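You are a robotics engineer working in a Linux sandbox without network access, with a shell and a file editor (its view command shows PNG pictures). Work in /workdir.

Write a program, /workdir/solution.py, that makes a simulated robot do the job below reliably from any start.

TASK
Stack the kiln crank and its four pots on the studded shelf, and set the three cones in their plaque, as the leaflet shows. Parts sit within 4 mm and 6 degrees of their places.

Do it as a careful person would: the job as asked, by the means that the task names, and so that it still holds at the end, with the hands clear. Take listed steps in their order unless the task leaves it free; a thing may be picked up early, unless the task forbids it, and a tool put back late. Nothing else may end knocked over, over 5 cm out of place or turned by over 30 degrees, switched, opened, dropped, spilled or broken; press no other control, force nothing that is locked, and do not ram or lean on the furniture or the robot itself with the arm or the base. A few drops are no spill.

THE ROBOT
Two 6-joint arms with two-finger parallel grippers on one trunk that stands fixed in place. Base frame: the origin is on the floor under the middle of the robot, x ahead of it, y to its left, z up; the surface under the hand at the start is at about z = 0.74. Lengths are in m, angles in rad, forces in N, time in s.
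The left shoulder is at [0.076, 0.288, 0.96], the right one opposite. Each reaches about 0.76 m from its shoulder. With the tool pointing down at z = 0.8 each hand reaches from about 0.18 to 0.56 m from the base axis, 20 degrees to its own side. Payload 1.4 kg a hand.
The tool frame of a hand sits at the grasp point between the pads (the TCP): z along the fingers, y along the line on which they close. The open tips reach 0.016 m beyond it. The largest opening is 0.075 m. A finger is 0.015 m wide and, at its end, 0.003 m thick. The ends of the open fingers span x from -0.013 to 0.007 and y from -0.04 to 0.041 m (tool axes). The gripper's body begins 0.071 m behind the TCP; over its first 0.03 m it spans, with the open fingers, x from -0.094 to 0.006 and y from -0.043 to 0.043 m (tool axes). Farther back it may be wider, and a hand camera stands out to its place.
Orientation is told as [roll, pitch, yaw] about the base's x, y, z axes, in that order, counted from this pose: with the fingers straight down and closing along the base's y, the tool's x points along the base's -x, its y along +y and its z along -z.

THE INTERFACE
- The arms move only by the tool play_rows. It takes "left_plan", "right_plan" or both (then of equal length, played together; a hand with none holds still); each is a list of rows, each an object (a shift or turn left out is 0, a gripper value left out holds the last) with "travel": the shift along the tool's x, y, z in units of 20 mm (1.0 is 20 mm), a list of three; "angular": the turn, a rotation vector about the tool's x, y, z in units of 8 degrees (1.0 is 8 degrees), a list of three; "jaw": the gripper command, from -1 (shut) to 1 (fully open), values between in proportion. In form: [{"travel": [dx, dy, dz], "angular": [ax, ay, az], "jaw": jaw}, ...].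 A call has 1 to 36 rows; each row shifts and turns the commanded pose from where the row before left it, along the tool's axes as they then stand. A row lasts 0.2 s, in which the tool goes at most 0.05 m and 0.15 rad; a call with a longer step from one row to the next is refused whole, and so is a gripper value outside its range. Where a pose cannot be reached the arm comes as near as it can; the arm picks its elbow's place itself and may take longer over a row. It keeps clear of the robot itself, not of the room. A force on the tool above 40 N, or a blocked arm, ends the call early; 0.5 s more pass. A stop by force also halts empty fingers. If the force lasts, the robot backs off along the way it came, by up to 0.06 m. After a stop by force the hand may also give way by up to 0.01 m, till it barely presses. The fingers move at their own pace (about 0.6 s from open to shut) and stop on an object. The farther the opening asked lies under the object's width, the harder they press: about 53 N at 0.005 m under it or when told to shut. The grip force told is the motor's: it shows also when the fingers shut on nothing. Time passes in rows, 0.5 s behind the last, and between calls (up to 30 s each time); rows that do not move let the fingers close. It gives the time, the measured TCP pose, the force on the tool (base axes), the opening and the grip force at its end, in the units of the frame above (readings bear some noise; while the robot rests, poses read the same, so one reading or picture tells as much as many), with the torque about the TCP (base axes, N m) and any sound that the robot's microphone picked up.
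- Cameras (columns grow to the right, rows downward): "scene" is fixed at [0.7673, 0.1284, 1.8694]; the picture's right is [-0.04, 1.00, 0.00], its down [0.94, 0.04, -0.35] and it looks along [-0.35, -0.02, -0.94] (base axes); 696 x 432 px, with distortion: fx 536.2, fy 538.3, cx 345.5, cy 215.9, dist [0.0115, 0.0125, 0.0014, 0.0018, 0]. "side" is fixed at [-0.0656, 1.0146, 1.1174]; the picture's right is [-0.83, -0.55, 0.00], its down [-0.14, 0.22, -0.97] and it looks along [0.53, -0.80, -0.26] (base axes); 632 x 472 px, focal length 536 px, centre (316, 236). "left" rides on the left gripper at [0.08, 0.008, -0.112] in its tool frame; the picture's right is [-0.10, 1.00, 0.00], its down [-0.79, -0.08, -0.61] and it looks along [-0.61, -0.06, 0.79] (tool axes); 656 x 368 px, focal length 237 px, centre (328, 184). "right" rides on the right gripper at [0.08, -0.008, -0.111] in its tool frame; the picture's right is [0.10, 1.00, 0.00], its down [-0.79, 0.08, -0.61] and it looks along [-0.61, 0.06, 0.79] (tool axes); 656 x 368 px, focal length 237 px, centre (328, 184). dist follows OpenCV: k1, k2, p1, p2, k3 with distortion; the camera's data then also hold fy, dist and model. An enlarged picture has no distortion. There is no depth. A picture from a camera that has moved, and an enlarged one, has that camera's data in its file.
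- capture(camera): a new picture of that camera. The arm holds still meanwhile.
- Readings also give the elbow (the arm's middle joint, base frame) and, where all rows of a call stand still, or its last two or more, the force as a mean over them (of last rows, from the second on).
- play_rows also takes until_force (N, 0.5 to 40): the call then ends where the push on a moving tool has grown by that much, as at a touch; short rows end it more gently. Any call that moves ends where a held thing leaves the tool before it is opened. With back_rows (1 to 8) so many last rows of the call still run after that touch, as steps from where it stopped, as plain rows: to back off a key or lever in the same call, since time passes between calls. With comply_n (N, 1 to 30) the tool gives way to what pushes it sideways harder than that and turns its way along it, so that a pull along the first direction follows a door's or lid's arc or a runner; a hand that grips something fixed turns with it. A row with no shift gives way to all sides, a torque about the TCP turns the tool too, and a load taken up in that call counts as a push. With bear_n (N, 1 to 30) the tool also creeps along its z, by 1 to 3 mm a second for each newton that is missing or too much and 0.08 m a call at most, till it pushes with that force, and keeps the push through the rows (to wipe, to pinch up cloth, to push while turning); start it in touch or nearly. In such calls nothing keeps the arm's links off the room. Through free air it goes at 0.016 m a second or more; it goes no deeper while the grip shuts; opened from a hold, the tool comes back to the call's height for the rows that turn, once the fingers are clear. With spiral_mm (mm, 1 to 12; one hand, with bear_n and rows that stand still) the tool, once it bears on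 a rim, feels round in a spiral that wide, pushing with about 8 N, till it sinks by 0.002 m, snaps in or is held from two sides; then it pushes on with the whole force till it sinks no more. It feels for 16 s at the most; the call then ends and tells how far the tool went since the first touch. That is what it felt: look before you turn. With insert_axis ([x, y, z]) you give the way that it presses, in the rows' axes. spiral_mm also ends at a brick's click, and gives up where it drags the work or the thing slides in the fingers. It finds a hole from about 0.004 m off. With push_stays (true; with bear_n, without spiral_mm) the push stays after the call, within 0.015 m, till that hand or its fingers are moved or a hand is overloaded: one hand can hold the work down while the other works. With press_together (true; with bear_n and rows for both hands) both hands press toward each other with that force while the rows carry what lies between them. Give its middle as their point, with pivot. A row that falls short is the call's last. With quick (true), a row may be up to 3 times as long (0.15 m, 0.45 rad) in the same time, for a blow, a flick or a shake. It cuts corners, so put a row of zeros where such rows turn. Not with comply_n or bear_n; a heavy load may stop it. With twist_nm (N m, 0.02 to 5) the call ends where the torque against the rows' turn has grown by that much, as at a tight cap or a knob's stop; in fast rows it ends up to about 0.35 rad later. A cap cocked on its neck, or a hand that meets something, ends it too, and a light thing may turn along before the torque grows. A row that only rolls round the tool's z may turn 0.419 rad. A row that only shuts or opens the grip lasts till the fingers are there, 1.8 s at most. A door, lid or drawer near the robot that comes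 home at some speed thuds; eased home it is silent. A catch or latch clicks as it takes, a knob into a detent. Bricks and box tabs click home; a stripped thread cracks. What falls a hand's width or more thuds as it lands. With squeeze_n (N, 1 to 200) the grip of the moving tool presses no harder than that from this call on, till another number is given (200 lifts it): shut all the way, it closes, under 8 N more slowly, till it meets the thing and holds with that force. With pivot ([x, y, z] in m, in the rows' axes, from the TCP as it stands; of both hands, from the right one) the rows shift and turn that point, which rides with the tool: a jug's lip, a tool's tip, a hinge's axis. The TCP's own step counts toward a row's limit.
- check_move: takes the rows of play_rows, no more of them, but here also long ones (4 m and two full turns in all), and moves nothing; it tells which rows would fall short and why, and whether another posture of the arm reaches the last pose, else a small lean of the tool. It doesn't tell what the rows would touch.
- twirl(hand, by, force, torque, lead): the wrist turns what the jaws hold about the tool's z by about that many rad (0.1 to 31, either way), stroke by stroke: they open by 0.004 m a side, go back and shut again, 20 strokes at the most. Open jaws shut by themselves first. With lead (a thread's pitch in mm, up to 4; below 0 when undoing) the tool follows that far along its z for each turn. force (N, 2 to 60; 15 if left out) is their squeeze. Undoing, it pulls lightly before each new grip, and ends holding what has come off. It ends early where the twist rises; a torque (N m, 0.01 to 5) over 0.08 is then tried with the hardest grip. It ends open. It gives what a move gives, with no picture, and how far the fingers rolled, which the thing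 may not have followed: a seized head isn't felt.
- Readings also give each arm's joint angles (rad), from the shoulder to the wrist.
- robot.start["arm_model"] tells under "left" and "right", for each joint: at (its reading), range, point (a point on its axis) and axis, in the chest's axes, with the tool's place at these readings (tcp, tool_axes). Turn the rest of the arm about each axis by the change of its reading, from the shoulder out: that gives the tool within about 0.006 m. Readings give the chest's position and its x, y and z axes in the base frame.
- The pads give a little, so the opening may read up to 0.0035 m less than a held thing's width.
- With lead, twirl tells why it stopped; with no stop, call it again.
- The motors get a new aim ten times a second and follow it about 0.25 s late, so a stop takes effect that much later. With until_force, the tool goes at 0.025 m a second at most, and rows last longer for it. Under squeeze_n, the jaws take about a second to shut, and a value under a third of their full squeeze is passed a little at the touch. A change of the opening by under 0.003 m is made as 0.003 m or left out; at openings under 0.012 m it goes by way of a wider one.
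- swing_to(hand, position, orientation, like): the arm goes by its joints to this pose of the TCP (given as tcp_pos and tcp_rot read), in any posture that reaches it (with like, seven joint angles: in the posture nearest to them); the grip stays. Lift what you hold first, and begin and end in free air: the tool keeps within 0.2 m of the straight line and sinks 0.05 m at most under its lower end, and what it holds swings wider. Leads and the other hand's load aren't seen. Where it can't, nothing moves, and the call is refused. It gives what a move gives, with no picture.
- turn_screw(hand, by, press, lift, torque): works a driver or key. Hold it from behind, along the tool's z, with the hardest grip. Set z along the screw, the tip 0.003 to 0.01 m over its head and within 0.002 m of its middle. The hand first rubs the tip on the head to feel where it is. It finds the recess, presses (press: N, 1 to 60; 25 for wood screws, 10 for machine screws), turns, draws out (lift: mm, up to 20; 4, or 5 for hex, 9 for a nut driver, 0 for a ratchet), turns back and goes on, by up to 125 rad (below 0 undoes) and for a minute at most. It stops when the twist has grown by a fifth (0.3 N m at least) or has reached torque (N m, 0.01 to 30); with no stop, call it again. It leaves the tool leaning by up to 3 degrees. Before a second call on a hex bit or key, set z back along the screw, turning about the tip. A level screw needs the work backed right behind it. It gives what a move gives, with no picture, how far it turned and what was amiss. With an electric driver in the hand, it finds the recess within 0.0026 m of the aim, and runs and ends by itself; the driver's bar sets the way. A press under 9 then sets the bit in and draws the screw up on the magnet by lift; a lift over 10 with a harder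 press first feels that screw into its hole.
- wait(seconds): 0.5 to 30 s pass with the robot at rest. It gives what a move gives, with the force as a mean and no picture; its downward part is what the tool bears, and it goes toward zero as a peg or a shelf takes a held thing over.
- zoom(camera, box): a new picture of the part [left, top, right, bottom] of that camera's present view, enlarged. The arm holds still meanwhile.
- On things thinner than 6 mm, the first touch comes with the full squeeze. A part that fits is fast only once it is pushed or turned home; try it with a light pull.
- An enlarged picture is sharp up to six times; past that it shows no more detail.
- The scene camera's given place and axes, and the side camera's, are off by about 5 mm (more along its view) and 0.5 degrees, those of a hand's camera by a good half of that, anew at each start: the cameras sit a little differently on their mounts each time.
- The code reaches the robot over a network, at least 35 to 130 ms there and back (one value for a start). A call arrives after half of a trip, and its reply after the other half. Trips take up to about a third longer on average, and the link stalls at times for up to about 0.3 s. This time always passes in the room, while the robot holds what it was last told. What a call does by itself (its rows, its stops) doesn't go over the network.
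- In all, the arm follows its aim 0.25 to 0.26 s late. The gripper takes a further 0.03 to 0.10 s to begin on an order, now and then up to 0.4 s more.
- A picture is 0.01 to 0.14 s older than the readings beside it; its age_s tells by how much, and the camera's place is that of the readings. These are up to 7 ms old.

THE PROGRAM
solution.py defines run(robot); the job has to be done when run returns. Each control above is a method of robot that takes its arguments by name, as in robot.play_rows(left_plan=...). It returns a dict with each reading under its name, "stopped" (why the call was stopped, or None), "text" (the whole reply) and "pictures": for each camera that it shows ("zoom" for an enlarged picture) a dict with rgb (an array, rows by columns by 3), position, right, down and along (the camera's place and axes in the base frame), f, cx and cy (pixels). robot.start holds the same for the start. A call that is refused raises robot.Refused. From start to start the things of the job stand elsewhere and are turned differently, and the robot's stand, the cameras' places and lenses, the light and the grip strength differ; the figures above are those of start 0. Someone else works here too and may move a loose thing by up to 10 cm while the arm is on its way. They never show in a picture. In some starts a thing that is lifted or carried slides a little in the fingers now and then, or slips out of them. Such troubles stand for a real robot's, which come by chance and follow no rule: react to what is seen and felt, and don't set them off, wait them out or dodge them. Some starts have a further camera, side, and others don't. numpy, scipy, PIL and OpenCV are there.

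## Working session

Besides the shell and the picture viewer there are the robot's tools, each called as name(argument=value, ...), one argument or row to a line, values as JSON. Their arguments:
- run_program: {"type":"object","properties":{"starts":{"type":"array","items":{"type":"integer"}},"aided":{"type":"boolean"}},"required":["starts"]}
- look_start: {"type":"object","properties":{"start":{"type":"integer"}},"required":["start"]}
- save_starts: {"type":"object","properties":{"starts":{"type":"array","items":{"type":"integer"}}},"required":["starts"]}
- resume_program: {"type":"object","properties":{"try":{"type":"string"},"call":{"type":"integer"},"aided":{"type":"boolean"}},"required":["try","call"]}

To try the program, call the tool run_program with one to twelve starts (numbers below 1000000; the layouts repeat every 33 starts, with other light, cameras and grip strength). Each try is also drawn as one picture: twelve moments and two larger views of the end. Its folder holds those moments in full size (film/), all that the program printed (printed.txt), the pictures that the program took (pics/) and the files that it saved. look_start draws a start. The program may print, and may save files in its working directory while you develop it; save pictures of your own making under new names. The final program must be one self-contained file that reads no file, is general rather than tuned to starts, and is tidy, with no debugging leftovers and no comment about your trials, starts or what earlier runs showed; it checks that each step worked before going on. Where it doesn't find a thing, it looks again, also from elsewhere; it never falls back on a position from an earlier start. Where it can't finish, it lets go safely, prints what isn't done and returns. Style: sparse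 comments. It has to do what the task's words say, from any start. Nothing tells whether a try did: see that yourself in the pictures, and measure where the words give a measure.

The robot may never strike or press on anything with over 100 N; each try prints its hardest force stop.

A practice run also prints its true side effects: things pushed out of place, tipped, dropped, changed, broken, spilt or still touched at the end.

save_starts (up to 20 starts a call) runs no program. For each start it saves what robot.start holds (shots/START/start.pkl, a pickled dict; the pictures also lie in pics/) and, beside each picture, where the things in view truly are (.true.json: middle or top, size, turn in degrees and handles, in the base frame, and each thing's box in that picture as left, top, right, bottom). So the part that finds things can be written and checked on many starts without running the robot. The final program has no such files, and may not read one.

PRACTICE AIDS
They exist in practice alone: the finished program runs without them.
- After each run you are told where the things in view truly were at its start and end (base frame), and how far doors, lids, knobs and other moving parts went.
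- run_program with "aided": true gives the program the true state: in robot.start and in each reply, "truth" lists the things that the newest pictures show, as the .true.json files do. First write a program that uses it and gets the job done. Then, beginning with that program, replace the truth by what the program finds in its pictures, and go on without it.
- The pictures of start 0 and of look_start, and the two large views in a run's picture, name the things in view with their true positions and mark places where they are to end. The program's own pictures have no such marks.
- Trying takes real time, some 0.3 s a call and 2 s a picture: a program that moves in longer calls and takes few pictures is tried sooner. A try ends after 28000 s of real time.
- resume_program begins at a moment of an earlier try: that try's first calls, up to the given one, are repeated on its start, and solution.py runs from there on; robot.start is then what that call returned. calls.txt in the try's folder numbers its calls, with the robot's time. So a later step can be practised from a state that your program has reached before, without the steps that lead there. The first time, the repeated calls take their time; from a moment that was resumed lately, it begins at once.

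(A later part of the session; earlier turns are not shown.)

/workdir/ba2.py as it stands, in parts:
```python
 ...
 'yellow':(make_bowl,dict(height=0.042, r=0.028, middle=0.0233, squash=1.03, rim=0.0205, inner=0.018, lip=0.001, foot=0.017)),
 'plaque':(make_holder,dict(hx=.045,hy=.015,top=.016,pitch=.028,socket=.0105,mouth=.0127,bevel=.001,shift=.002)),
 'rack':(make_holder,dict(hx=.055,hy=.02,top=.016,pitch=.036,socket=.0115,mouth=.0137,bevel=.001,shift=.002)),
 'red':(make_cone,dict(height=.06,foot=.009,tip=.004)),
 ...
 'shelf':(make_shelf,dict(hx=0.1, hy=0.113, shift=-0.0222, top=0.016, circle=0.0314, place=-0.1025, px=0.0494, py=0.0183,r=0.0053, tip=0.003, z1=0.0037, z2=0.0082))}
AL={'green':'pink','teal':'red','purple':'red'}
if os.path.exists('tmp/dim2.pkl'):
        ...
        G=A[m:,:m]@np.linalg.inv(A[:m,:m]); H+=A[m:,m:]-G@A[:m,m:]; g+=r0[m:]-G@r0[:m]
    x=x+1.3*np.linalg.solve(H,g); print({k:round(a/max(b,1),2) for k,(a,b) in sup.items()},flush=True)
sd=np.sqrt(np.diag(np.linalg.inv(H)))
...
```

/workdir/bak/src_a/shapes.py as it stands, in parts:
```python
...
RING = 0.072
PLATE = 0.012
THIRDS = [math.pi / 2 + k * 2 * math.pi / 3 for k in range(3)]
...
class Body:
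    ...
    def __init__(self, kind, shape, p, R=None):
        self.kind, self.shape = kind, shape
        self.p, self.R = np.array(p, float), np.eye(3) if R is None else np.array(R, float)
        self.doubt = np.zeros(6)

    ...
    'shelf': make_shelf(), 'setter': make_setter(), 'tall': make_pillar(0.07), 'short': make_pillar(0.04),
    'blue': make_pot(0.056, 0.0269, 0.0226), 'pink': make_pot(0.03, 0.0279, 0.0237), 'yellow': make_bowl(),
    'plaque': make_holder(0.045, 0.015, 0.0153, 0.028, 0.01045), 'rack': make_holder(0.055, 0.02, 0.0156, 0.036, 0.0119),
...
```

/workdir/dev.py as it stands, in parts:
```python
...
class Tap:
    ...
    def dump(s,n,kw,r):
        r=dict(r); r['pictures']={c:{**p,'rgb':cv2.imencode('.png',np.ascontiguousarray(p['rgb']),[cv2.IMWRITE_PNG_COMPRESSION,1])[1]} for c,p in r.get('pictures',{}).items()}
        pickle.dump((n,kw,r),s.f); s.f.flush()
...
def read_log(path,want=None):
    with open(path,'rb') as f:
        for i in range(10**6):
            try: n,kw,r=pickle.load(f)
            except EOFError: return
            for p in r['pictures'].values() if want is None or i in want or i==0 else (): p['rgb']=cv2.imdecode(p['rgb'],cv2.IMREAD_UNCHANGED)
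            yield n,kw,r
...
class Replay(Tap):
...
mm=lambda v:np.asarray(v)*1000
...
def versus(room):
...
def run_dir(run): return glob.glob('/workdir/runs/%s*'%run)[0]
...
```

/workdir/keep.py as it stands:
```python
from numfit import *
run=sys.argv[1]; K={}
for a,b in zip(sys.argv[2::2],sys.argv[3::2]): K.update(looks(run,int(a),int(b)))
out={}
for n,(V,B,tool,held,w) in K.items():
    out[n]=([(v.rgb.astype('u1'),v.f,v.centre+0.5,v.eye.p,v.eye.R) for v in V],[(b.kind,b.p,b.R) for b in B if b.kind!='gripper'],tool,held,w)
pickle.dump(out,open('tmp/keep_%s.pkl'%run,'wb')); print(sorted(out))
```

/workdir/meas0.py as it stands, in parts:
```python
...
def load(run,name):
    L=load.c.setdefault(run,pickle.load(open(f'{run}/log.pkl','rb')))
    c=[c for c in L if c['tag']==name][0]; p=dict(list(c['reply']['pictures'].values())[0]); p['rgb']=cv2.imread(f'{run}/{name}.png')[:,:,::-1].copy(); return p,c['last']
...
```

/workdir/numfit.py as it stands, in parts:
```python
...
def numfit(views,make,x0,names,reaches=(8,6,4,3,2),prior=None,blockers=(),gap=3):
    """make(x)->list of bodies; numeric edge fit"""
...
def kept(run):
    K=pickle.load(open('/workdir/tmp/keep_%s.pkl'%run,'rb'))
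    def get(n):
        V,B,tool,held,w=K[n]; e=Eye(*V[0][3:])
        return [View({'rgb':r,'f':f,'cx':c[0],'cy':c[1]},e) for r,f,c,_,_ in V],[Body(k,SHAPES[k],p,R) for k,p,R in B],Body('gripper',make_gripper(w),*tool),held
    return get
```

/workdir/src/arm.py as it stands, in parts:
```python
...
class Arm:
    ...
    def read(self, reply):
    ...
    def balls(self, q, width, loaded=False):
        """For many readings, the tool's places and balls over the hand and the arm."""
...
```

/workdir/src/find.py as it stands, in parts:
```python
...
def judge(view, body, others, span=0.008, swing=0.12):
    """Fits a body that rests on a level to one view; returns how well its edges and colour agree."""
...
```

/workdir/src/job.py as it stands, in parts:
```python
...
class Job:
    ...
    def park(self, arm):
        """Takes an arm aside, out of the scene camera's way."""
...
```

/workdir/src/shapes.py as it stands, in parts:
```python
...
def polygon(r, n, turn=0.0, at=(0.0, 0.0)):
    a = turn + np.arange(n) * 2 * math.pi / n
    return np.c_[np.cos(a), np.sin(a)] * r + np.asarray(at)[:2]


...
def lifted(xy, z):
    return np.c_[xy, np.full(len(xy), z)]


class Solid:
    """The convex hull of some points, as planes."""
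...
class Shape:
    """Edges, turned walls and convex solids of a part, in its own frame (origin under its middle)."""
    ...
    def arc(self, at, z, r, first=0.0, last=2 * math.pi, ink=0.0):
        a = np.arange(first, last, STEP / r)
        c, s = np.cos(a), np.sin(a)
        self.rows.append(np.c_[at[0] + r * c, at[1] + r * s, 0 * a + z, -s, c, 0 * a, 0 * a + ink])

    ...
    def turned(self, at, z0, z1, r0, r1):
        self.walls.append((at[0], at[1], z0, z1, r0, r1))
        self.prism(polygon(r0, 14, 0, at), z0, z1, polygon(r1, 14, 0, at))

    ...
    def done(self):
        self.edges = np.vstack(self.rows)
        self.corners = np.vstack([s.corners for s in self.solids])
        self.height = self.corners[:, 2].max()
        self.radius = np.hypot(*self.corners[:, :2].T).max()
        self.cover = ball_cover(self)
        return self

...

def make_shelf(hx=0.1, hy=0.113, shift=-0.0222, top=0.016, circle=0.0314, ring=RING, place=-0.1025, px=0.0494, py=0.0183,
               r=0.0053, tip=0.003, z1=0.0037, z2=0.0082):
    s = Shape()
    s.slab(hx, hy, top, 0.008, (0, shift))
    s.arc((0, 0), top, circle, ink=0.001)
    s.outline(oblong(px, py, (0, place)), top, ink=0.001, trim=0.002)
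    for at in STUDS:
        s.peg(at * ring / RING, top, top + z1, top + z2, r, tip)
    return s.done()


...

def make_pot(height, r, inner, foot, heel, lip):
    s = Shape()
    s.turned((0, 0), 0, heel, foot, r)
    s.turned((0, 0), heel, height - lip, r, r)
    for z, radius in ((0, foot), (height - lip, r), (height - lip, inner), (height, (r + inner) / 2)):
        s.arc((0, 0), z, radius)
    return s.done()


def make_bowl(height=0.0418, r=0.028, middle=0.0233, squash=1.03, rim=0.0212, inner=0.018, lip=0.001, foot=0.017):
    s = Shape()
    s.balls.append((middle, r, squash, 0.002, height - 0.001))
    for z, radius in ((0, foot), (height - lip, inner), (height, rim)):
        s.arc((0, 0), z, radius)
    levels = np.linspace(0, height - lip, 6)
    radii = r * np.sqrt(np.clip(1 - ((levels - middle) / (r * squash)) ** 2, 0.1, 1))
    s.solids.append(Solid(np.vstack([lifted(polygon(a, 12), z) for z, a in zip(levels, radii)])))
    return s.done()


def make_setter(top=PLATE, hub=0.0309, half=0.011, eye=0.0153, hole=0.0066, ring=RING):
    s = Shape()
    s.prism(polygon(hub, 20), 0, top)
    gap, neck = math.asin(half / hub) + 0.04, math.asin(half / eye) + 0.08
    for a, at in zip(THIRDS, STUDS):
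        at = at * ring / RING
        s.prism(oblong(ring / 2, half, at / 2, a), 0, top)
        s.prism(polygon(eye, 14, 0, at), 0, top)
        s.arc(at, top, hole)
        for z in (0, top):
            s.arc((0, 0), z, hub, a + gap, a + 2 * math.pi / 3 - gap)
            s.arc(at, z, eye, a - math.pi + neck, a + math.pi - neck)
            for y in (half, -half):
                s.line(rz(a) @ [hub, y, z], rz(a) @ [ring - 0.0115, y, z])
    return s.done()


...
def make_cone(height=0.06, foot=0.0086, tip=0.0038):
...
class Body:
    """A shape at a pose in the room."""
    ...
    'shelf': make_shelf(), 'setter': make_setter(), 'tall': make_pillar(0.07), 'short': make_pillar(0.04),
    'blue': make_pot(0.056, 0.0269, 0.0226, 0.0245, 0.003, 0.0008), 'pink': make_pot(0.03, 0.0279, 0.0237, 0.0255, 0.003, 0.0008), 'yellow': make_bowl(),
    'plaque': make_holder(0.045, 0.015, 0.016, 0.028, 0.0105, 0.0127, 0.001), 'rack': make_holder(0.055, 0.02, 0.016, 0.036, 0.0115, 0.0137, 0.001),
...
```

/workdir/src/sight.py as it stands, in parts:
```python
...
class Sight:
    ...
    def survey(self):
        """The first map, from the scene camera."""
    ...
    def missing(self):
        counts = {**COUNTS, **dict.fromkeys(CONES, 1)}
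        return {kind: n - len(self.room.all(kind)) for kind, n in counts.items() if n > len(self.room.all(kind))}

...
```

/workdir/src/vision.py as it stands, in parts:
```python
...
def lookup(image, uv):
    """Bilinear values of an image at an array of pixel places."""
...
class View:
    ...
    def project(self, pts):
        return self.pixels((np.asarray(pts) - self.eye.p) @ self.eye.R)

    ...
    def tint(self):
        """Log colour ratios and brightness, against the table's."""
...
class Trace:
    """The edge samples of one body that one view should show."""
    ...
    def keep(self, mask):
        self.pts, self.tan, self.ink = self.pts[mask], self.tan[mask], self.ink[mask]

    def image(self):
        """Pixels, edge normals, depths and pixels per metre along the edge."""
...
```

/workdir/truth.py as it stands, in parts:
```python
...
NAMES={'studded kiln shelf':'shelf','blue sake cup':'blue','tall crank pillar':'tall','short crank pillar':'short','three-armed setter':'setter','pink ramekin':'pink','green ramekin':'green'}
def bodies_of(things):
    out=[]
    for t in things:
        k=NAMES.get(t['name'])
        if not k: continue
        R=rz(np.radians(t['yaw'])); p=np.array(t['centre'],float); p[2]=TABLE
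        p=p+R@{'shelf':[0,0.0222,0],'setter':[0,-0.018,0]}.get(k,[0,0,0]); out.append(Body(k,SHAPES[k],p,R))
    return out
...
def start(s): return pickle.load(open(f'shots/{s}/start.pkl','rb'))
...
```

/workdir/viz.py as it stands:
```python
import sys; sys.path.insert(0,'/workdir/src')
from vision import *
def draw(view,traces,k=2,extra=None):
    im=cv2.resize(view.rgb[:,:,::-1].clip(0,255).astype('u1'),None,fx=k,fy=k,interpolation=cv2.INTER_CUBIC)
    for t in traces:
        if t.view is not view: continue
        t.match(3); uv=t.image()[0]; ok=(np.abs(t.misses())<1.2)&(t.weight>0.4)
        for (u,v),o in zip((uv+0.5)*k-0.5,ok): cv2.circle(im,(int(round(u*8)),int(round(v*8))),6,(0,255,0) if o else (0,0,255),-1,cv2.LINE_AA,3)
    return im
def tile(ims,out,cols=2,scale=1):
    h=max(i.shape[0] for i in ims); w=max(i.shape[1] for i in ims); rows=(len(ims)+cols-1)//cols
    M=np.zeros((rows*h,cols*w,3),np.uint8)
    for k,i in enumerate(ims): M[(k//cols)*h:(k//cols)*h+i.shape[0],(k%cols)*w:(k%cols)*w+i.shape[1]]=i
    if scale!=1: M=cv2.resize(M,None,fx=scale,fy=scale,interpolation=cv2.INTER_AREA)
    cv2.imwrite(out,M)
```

```bash
cd /workdir && cp src/shapes.py tmp/shapes_new.py && cp bak/src_a/shapes.py src/shapes.py && sed -i 's/^PLATE = 0.012/PLATE, SHELF_TOP = 0.012, 0.016/; s/self.doubt = np.zeros(6)/self.doubt, self.slack = np.zeros(6), 0.0035/' src/shapes.py && (python keep.py 012_start0 1 313 > tmp/a.txt; cp tmp/keep_012_start0.pkl tmp/k1.pkl; python keep.py 012_start0 313 640 >tmp/b.txt; python - <<'E'
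import pickle
K=pickle.load(open('tmp/k1.pkl','rb')); K.update(pickle.load(open('tmp/keep_012_start0.pkl','rb'))); pickle.dump(K,open('tmp/keep_012_start0.pkl','wb')); print(len(K))
E
) && python - <<'E'
s=open('/workdir/src/shapes.py').read()
a=s.index('def make_pot('); b=s.index('def make_setter(')
s=s[:a]+'''def make_pot(height, r, inner, foot, heel, lip):
    s = Shape()
    s.turned((0, 0), 0, heel, foot, r)
    s.turned((0, 0), heel, height - lip, r, r)
    for z, radius in ((0, foot), (height - lip, r), (height, inner)):
        s.arc((0, 0), z, radius)
    return s.done()


def make_bowl(height=0.0418, r=0.028, middle=0.0233, squash=1.03, rim=0.0212, inner=0.019, lip=0.001, foot=0.017):
    s = Shape()
    s.balls.append((middle, r, squash, 0.002, height - 0.001))
    for z, radius in ((0, foot), (height - lip, inner), (height, rim)):
        s.arc((0, 0), z, radius)
    levels = np.linspace(0, height - lip, 6)
    radii = r * np.sqrt(np.clip(1 - ((levels - middle) / (r * squash)) ** 2, 0.1, 1))
    s.solids.append(Solid(np.vstack([lifted(polygon(a, 12), z) for z, a in zip(levels, radii)])))
    return s.done()


'''+s[b:]
s=s.replace("make_pot(0.056, 0.0269, 0.0226)","make_pot(0.056, 0.0269, 0.0226, 0.0245, 0.003, 0.0008)").replace("make_pot(0.03, 0.0279, 0.0237)","make_pot(0.03, 0.0279, 0.0237, 0.0255, 0.003, 0.0008)")
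open('/workdir/src/shapes.py','w').write(s)
s=open('/workdir/ba2.py').read()
s=s.replace("top=.016,pitch=.028,socket=.0105,mouth=.0127,bevel=.001","top=.0155,pitch=.028,socket=.0105").replace("top=.016,pitch=.036,socket=.0115,mouth=.0137,bevel=.001","top=.0155,pitch=.036,socket=.0119")
s=s.replace(" 'yellow':"," 'green':(make_pot,dict(height=.03,r=.0279,inner=.0237,foot=.0255,heel=.003,lip=.0008)),\n 'yellow':").replace("'green':'pink',","").replace("round(a/max(b,1),2)","round(float(a/max(b,1)),2)").replace("shift=-0.0222, top=0.016,","shift=-0.0222,")
open('/workdir/ba2.py','w').write(s)
E
rm -f tmp/dim2.pkl; time python ba2.py 012_start0 4
```

```text
135
66 looks
{'setter': 0.86, 'rack': 0.91, 'plaque': 0.93, 'pink': 0.72, 'green': 0.65, 'tall': 0.92, 'short': 0.87, 'red': 0.91, 'teal': 0.89, 'purple': 0.91, 'shelf': 0.8, 'blue': 0.72, 'yellow': 0.78}
{'setter': 0.86, 'rack': 0.93, 'plaque': 0.94, 'pink': 0.78, 'green': 0.66, 'tall': 0.93, 'short': 0.88, 'red': 0.92, 'teal': 0.88, 'purple': 0.82, 'shelf': 0.81, 'blue': 0.76, 'yellow': 0.83}
{'setter': 0.86, 'rack': 0.94, 'plaque': 0.94, 'pink': 0.81, 'green': 0.72, 'tall': 0.93, 'short': 0.88, 'red': 0.92, 'teal': 0.89, 'purple': 0.86, 'shelf': 0.81, 'blue': 0.76, 'yellow': 0.85}
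{'setter': 0.86, 'rack': 0.94, 'plaque': 0.94, 'pink': 0.83, 'green': 0.75, 'tall': 0.93, 'short': 0.88, 'red': 0.92, 'teal': 0.89, 'purple': 0.86, 'shelf': 0.82, 'blue': 0.76, 'yellow': 0.85}
blue height 56.24(0.04) r 26.89(0.02) inner 22.71(0.04) foot 25.05(0.07) heel 3.42(0.27) lip 0.31(0.03)
pink height 30.05(0.06) r 27.98(0.03) inner 23.85(0.03) foot 25.59(0.10) heel 2.71(0.61) lip 0.02(0.02)
green height 30.29(0.05) r 28.09(0.03) inner 23.78(0.03) foot 25.27(0.10) heel 2.77(0.56) lip 0.10(0.02)
yellow height 41.91(0.07) r 27.89(0.05) middle 23.45(0.09) squash 1049.99(3.85) rim 20.97(0.07) inner 17.98(0.08) lip 0.96(0.03) foot 16.32(0.20)
plaque hx 44.92(0.05) hy 14.98(0.02) top 15.90(0.07) pitch 27.99(0.03) socket 10.16(0.03) shift 2.05(0.02)
rack hx 55.12(0.11) hy 19.93(0.03) top 15.69(0.06) pitch 36.27(0.12) socket 11.04(0.10) shift 2.04(0.06)
red height 60.73(0.20) foot 8.81(0.04) tip 3.87(0.02) z -0.80(0.24)
setter hub 30.87(0.01) half 11.07(0.01) eye 15.44(0.01) hole 6.66(0.02)
tall r 12.36(0.01) peg 5.44(0.02) tip 2.92(0.04) z1 16.07(0.12) z2 20.10(0.04)
short r 12.39(0.01) peg 5.44(0.01) tip 2.94(0.02) z1 16.27(0.06) z2 20.26(0.02)
shelf hx 99.73(0.05) hy 113.01(0.05) shift -22.76(0.07) circle 31.38(0.04) place -102.54(0.07) px 49.75(0.04) py 18.36(0.02) r 5.46(0.07) tip 3.01(0.13) z1 3.88(0.35) z2 8.03(0.09)
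real	1m31.928s
user	2m24.860s
sys	0m1.461s
```

```bash
cd /workdir && cat > cone1.py <<'E'
from numfit import *
get=kept('012_start0'); ims=[]
V,B,g,_=get(640); c=[b for b in B if b.kind=='red'][0]; rest=[b for b in B if b is not c]
for y0 in (0.08,0.16):
    x,im=numfit(V[1:],lambda x:[Body('c',make_cone(*x[:3]),c.p+[x[3],x[4],0],rz(c.yaw+x[5]))],[0.06,0.0088,0.0039,0,0,y0],'h foot tip x y yaw'.split(),(8,6,4,3,2,2),prior=[0.005,0.002,0.002,0.002,0.002,0.1],blockers=rest+[g])
ims+=[i[:,200:450] for i in im]
V,B,g,_=get(580); c=[b for b in B if b.kind=='red'][0]
# tool at the grip = tool at 580 moved 5 mm down; take it from the logged look after lifting
for n in (585,597,633):
    V,B,g,h=get(n); b=B[h]; R=g.R; 
    if n==585: L=(R.T@(c.p+0.04*UP-g.p),R.T@c.R); print('load',mm(L[0]),np.degrees(log(L[1])))
    print(n,'fitted load',mm(R.T@(b.p-g.p)),np.degrees(log(R.T@b.R@L[1].T)))
    for hh in (0.06,0.062):
        def make(x):
            T=exp(x[5:8]); return [Body('c',make_cone(hh,x[0],x[1]),g.p+R@(T@(L[0]+L[1]@[0,0,0.06-hh])+x[2:5]),R@T@L[1])]
        x,im=numfit(V[1:],make,[0.0088,0.0039,0,0,0,0,0,0],'foot tip x y z rx ry rz'.split(),(14,12,10,8,6,4,3,2,2),prior=[0.001,0.001,0.001,0.001,0.001,0.05,0.03,0.05],blockers=[g])
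    ims+=[i[:,200:450] for i in im]
tile(ims,'tmp/a.png',4,2)
E
python cone1.py
```

```text
{'h': (60.73, 0.07), 'foot': (8.73, 0.04), 'tip': (3.85, 0.04), 'x': (0.1, 0.03), 'y': (0.01, 0.08), 'yaw': (-28.25, 6.46)}
{'h': (60.73, 0.06), 'foot': (8.61, 0.03), 'tip': (3.76, 0.03), 'x': (-0.01, 0.02), 'y': (0.01, 0.06), 'yaw': (3.92, 3.39)}
load [21.9  2.1 38.5] [  -0.2 -144.9    0.1]
585 fitted load [18.5  2.1 43.8] [ -0.6 -18.9   0.3]
{'foot': (8.6, 0.08), 'tip': (5.24, 0.21), 'x': (0.83, 0.59), 'y': (0.13, 0.12), 'z': (-2.49, 0.66), 'rx': (1.39, 4.02), 'ry': (-9.4, 13.0), 'rz': (46.59, 8.75)}
{'foot': (8.72, 0.08), 'tip': (5.52, 0.21), 'x': (-0.17, 0.6), 'y': (0.14, 0.12), 'z': (-1.38, 0.67), 'rx': (1.16, 4.09), 'ry': (-47.63, 11.95), 'rz': (30.62, 8.64)}
597 fitted load [22.4  3.1 35.8] [-1.9 -6.6  0.6]
{'foot': (8.78, 0.09), 'tip': (5.31, 0.24), 'x': (0.75, 0.6), 'y': (0.15, 0.13), 'z': (-0.14, 0.66), 'rx': (7.06, 4.64), 'ry': (-21.97, 13.52), 'rz': (54.81, 9.16)}
{'foot': (8.99, 0.09), 'tip': (5.35, 0.23), 'x': (0.06, 0.59), 'y': (0.09, 0.13), 'z': (0.72, 0.67), 'rx': (9.93, 4.43), 'ry': (-65.62, 11.62), 'rz': (53.89, 8.97)}
633 fitted load [21.5  2.3 37.5] [-0.9 -4.   0.7]
{'foot': (8.75, 0.07), 'tip': (4.42, 0.16), 'x': (0.75, 0.6), 'y': (-0.08, 0.11), 'z': (-0.79, 0.67), 'rx': (25.31, 3.19), 'ry': (-30.06, 12.9), 'rz': (70.77, 6.4)}
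{'foot': (8.96, 0.07), 'tip': (4.44, 0.16), 'x': (0.02, 0.6), 'y': (-0.14, 0.11), 'z': (0.15, 0.69), 'rx': (28.23, 3.12), 'ry': (-73.27, 11.57), 'rz': (70.42, 6.31)}
```

View /workdir/tmp/a.png

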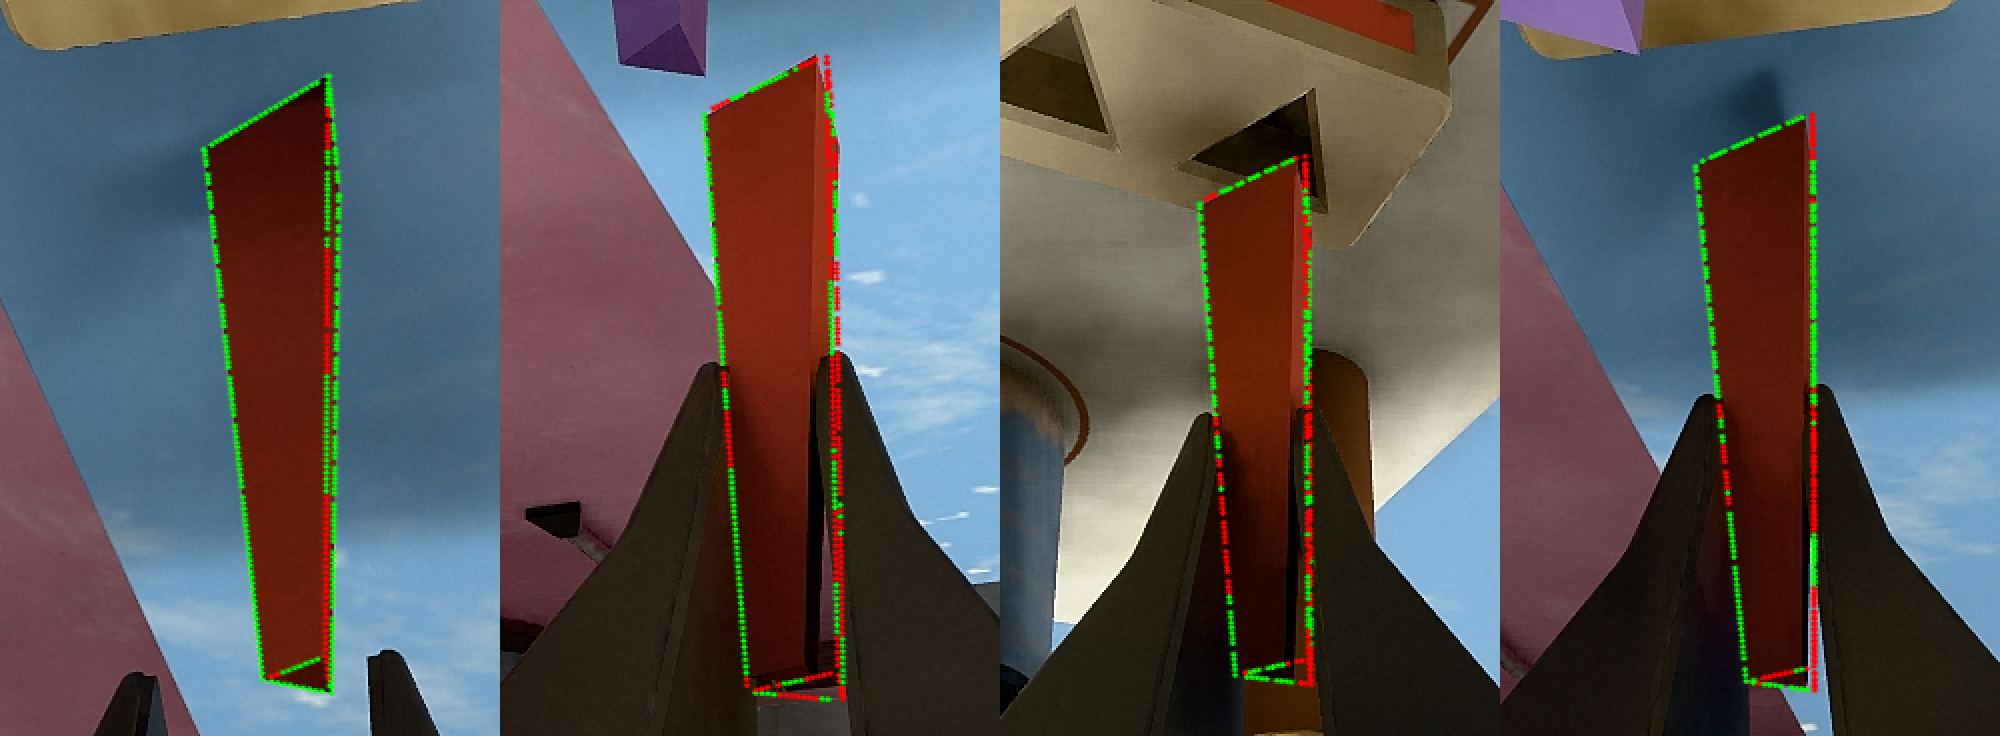

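```bash
cd /workdir && cat > acc.py <<'E'
# accuracy of kept looks against logged truth
from numfit import *
from truth import NAMES
run=sys.argv[1]; K=pickle.load(open('tmp/keep_%s.pkl'%run,'rb')); T={}
for i,(n,kw,r) in enumerate(read_log(run_dir(run)+'/log.pkl',())):
    if r.get('truth'): T[i]=r['truth']
print(T[30][0])
C={'shelf':(0,-0.023,0.012),'setter':(0,0.018,0.006),'tall':(0,0,0.045),'short':(0,0,0.03),'blue':(0,0,0.028),'pink':(0,0,0.015),'green':(0,0,0.015)}
def pairs(n,tr,kinds):
    for t in tr:
        k=NAMES.get(t['name'])
        if k in kinds:
            c=[(p+R@C[k],j) for j,(kk,p,R) in enumerate(K[n][1]) if kk==k]
            if c:
                e,j=min(c,key=lambda e:np.linalg.norm(e[0]-t['centre']))
                if np.linalg.norm(e-t['centre'])<0.02: yield k,j,e,np.array(t['centre'])
P=[p for n in K if n<28 for p in pairs(n,T[0],set(C)-{'setter'})]; a=np.array([p[2][:2] for p in P]); b=np.array([p[3][:2] for p in P]); a0=a-a.mean(0); b0=b-b.mean(0)
th=math.atan2((a0[:,0]*b0[:,1]-a0[:,1]*b0[:,0]).sum(),(a0*b0).sum()); f=lambda e:np.r_[rz(th)[:2,:2]@(e[:2]-a.mean(0))+b.mean(0),e[2]]
line=''
for n in sorted(K):
    tool=K[n][2][0]; c=list(pairs(n,T.get(n-1,[])+T.get(n,[]),set(C)-{'setter','shelf'}))
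    if not c or n<28: continue
    k,j,e,t=min(c,key=lambda p:np.linalg.norm(p[2]-tool))
    if np.linalg.norm(e-tool)>0.075: continue
    d=K[n][0][0][3]-e; yaw=math.atan2(-d[1],-d[0]); err=rz(-yaw)@(f(e)-t)
    if K[n][3] is None and line and not line.rstrip().endswith(')') and prev is not None: line+=' =>%s'%mm(err); print(line); line=''
    else: line+=(' ' if line else '%d %s '%(n,k))+('H' if K[n][3] is not None else '')+str(mm(err))
    prev=K[n][3]
E
python acc.py 012_start0
```

```text
{'name': 'studded kiln shelf', 'centre': [0.537, 0.138, 0.752], 'size': [0.2, 0.226, 0.024], 'yaw': -92.0, 'tilt': 0, 'foot_top_z': [0.74, 0.764]}
30 blue [0.2 0.5 0. ] [-0.1  0.7  0. ] H[0.9 0.7 0.6] H[-0.6  0.4  1.4] H[-0.8  0.7  0.3] =>[-0.2  0.2  0. ]
62 tall [-0.7  0.3  0. ] [-0.7  0.3  0. ] H[ 0.5 -0.1 -0.1] H[ 0.6 -0.2 -0. ] H[ 0.2 -0.1 -0.2] =>[-0.3 -0.6  0. ]
91 tall [-0.5 -0.1  0. ] [-0.6  0.1  0. ] H[ 0.3 -0.1 -0.2] H[-0.2 -0.3  0.5] H[0.2 0.3 0.3] =>[ 0.1 -0.2  0. ]
123 tall [-0.2  0.3  0. ] [-0.   0.6  0. ] H[0.4 0.  0.5] H[ 0.9 -0.2 -0.6] H[ 1.1  0.2 -0.4] =>[ 0.  -0.4  0. ]
179 pink [1. 0. 0.] [ 1.  -0.1  0. ] H[ 1.8 -0.9  0.6] H[2.2 0.4 0.7] H[ 1.8 -0.   0.7] =>[1.1 0.1 0. ]
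212 short [-0.6  0.8  0. ] [-0.3  0.7  0. ] H[1.3 0.2 0.4] H[ 1.  -0.7 -0.1] H[ 1.1 -0.9  0. ] =>[ 0.3 -0.   0. ]
238 short [-0.7 -0.1  0. ] [-0.8 -0.1  0. ] H[ 0.5 -0.3 -0.4] H[ 0.1 -0.1  0.1] H[ 0.9 -0.2  0.5] =>[ 0.2 -0.5  0. ]
264 short [-0.6 -0.3  0. ] [-0.6 -0.2  0. ] H[0.8 0.  0.2] H[ 1.3 -0.7 -0.2] H[ 0.9 -0.4 -1.3] =>[ 1.  -0.1  0. ]
303 short H[ 0.4 -0.2  0. ] H[ 0.4 -0.2  0. ] =>[ 0.3 -0.1  0. ]
317 green [0.7 0.7 0. ] [0.3 0.7 0. ] H[0.2 0.2 0.6] H[ 0.9 -0.6  0.8] H[ 1.2 -1.   0. ] H[ 0.6 -0.8  0.7] =>[ 1.1 -0.4  0. ]
353 green [ 0.6 -0.4  0. ] [ 0.7 -0.3  0. ] H[ 4.1 -0.5 -1.6] H[ 3.   0.  -0.7] H[ 2.1 -0.3 -0.6] =>[0.4 0.3 0. ]
380 short [-0.9 -0.1  0. ] [-1.6 -0.2  0. ] H[ 1.1 -0.2  0.1] H[ 0.2 -0.  -0.3] H[ 0.6 -0.1 -0.2] =>[-1.1 -0.2  0. ]
407 short [-1.1  0.5  0. ] [-1.5  0.1  0. ] H[ 0.1  0.  -1.2] H[ 0.7 -0.2 -0.5] H[-0.   0.3 -0.3] =>[ 0.4 -0.2  0. ]
436 short [0.2 0.1 0. ] [-0.4  0.4  0. ] H[ 2.3  0.3 -0.2] H[ 0.8 -0.4  0.1] H[1.  0.  0.1] =>[-0.7  0.1  0. ]
478 short H[ 0.7 -0.5  0. ] H[ 0.7 -0.4  0. ] =>[ 0.6 -0.3  0. ]
```

```bash
cd /workdir && cat > tmp/x.py <<'E'
import sys; sys.path.insert(0,'/workdir')
from numfit import *
get=kept('012_start0'); ims=[]
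for n,kind in ((71,'tall'),(393,'short'),(445,'short'),(46,'blue'),(165,'setter'),(561,'plaque')):
    while True:
        try: V,B,g,h=get(n); break
        except KeyError: n+=1
    b=B[h]; v=V[-1]; u=v.project(b.p+[0,0,0.006]).astype(int); k=3
    im=cv2.resize(v.rgb[:,:,::-1].clip(0,255).astype('u1'),None,fx=k,fy=k,interpolation=cv2.INTER_CUBIC); t=Trace(v,b,B+[g],14)
    im=(255*(im/255.)**0.7).astype('u1')
    for a in ((t.image()[0]+0.5)*k-0.5): cv2.circle(im,tuple(int(round(c)) for c in a),1,(0,255,0),-1)
    x0=int(np.clip(u[0]-100,0,456)); y0=int(np.clip(u[1]-85,0,198)); ims.append(im[y0*k:(y0+170)*k,x0*k:(x0+200)*k])
tile(ims,'tmp/a.png',3)
E
python tmp/x.py && echo ok
```

```text
ok
```

View /workdir/tmp/a.png

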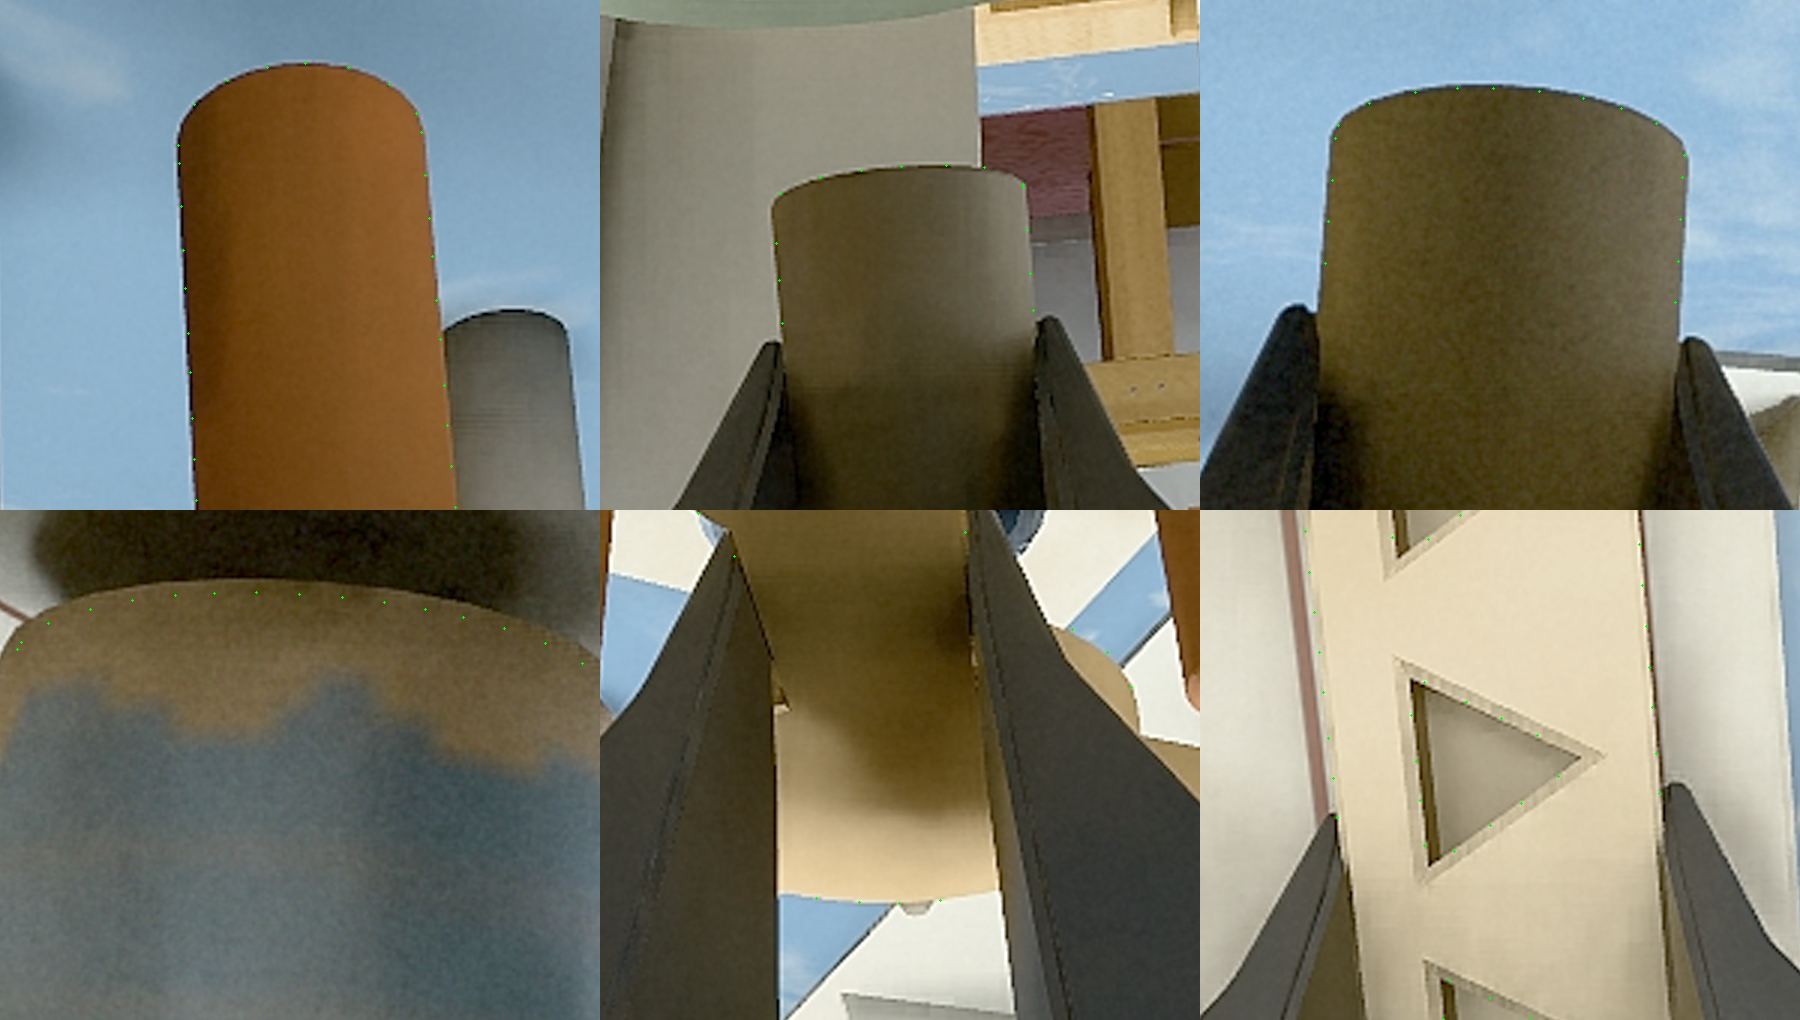

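```bash
cd /workdir && cat > surv.py <<'E'
# surv.py RUN: replays the survey, draws the mosaic and prints scores per kind at the true pots
from numfit import *
run=sys.argv[1]; dev.OUT=sys.stdout; dev.ROBOT=R=Replay(run_dir(run)+'/log.pkl'); job=Job(R)
for a in job.arms[::-1]: job.park(a)
s=job.sight; m=s.mosaic; keep=[]; s.mosaic=lambda:(keep.append(m()),keep[-1])[1]; s.survey(); v=keep[0]
print(s.missing(),versus(s.room))
im=draw(v,[Trace(v,b,s.room.bodies,6) for b in s.room.bodies],1.3)
for b in s.room.bodies: cv2.putText(im,b.kind,tuple((v.project(b.p)*1.3).astype(int)),0,0.5,(0,255,255),1)
cv2.imwrite('tmp/a.png',im)
for t in bodies_of(R.start['truth']):
    if t.kind in POTS:
        judge(v,t,[],0.015); print(t.kind,np.round(np.median(lookup(v.tint(),v.project(t.at(PROBES[t.kind]))),0)*100),{k:round(float(judge(v,Body(k,SHAPES[k],t.p),[],0.03)),2) for k in POTS})
E
python surv.py 012_start1
```

```text
{'pink': 1, 'blue': 1} vs truth 13/16 shift [ 3.  -4.4] turn -0.3 rms 0.5 max 0.7
blue [ 17. -17.  18.] {'blue': 0.75, 'pink': 0.38, 'green': 0.71, 'yellow': 0.18}
pink [ 32. -19.  19.] {'blue': 0.27, 'pink': 0.94, 'green': 0.33, 'yellow': 0.14}
green [ 29. -21.  19.] {'blue': 0.25, 'pink': 0.93, 'green': 0.58, 'yellow': 0.24}
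```

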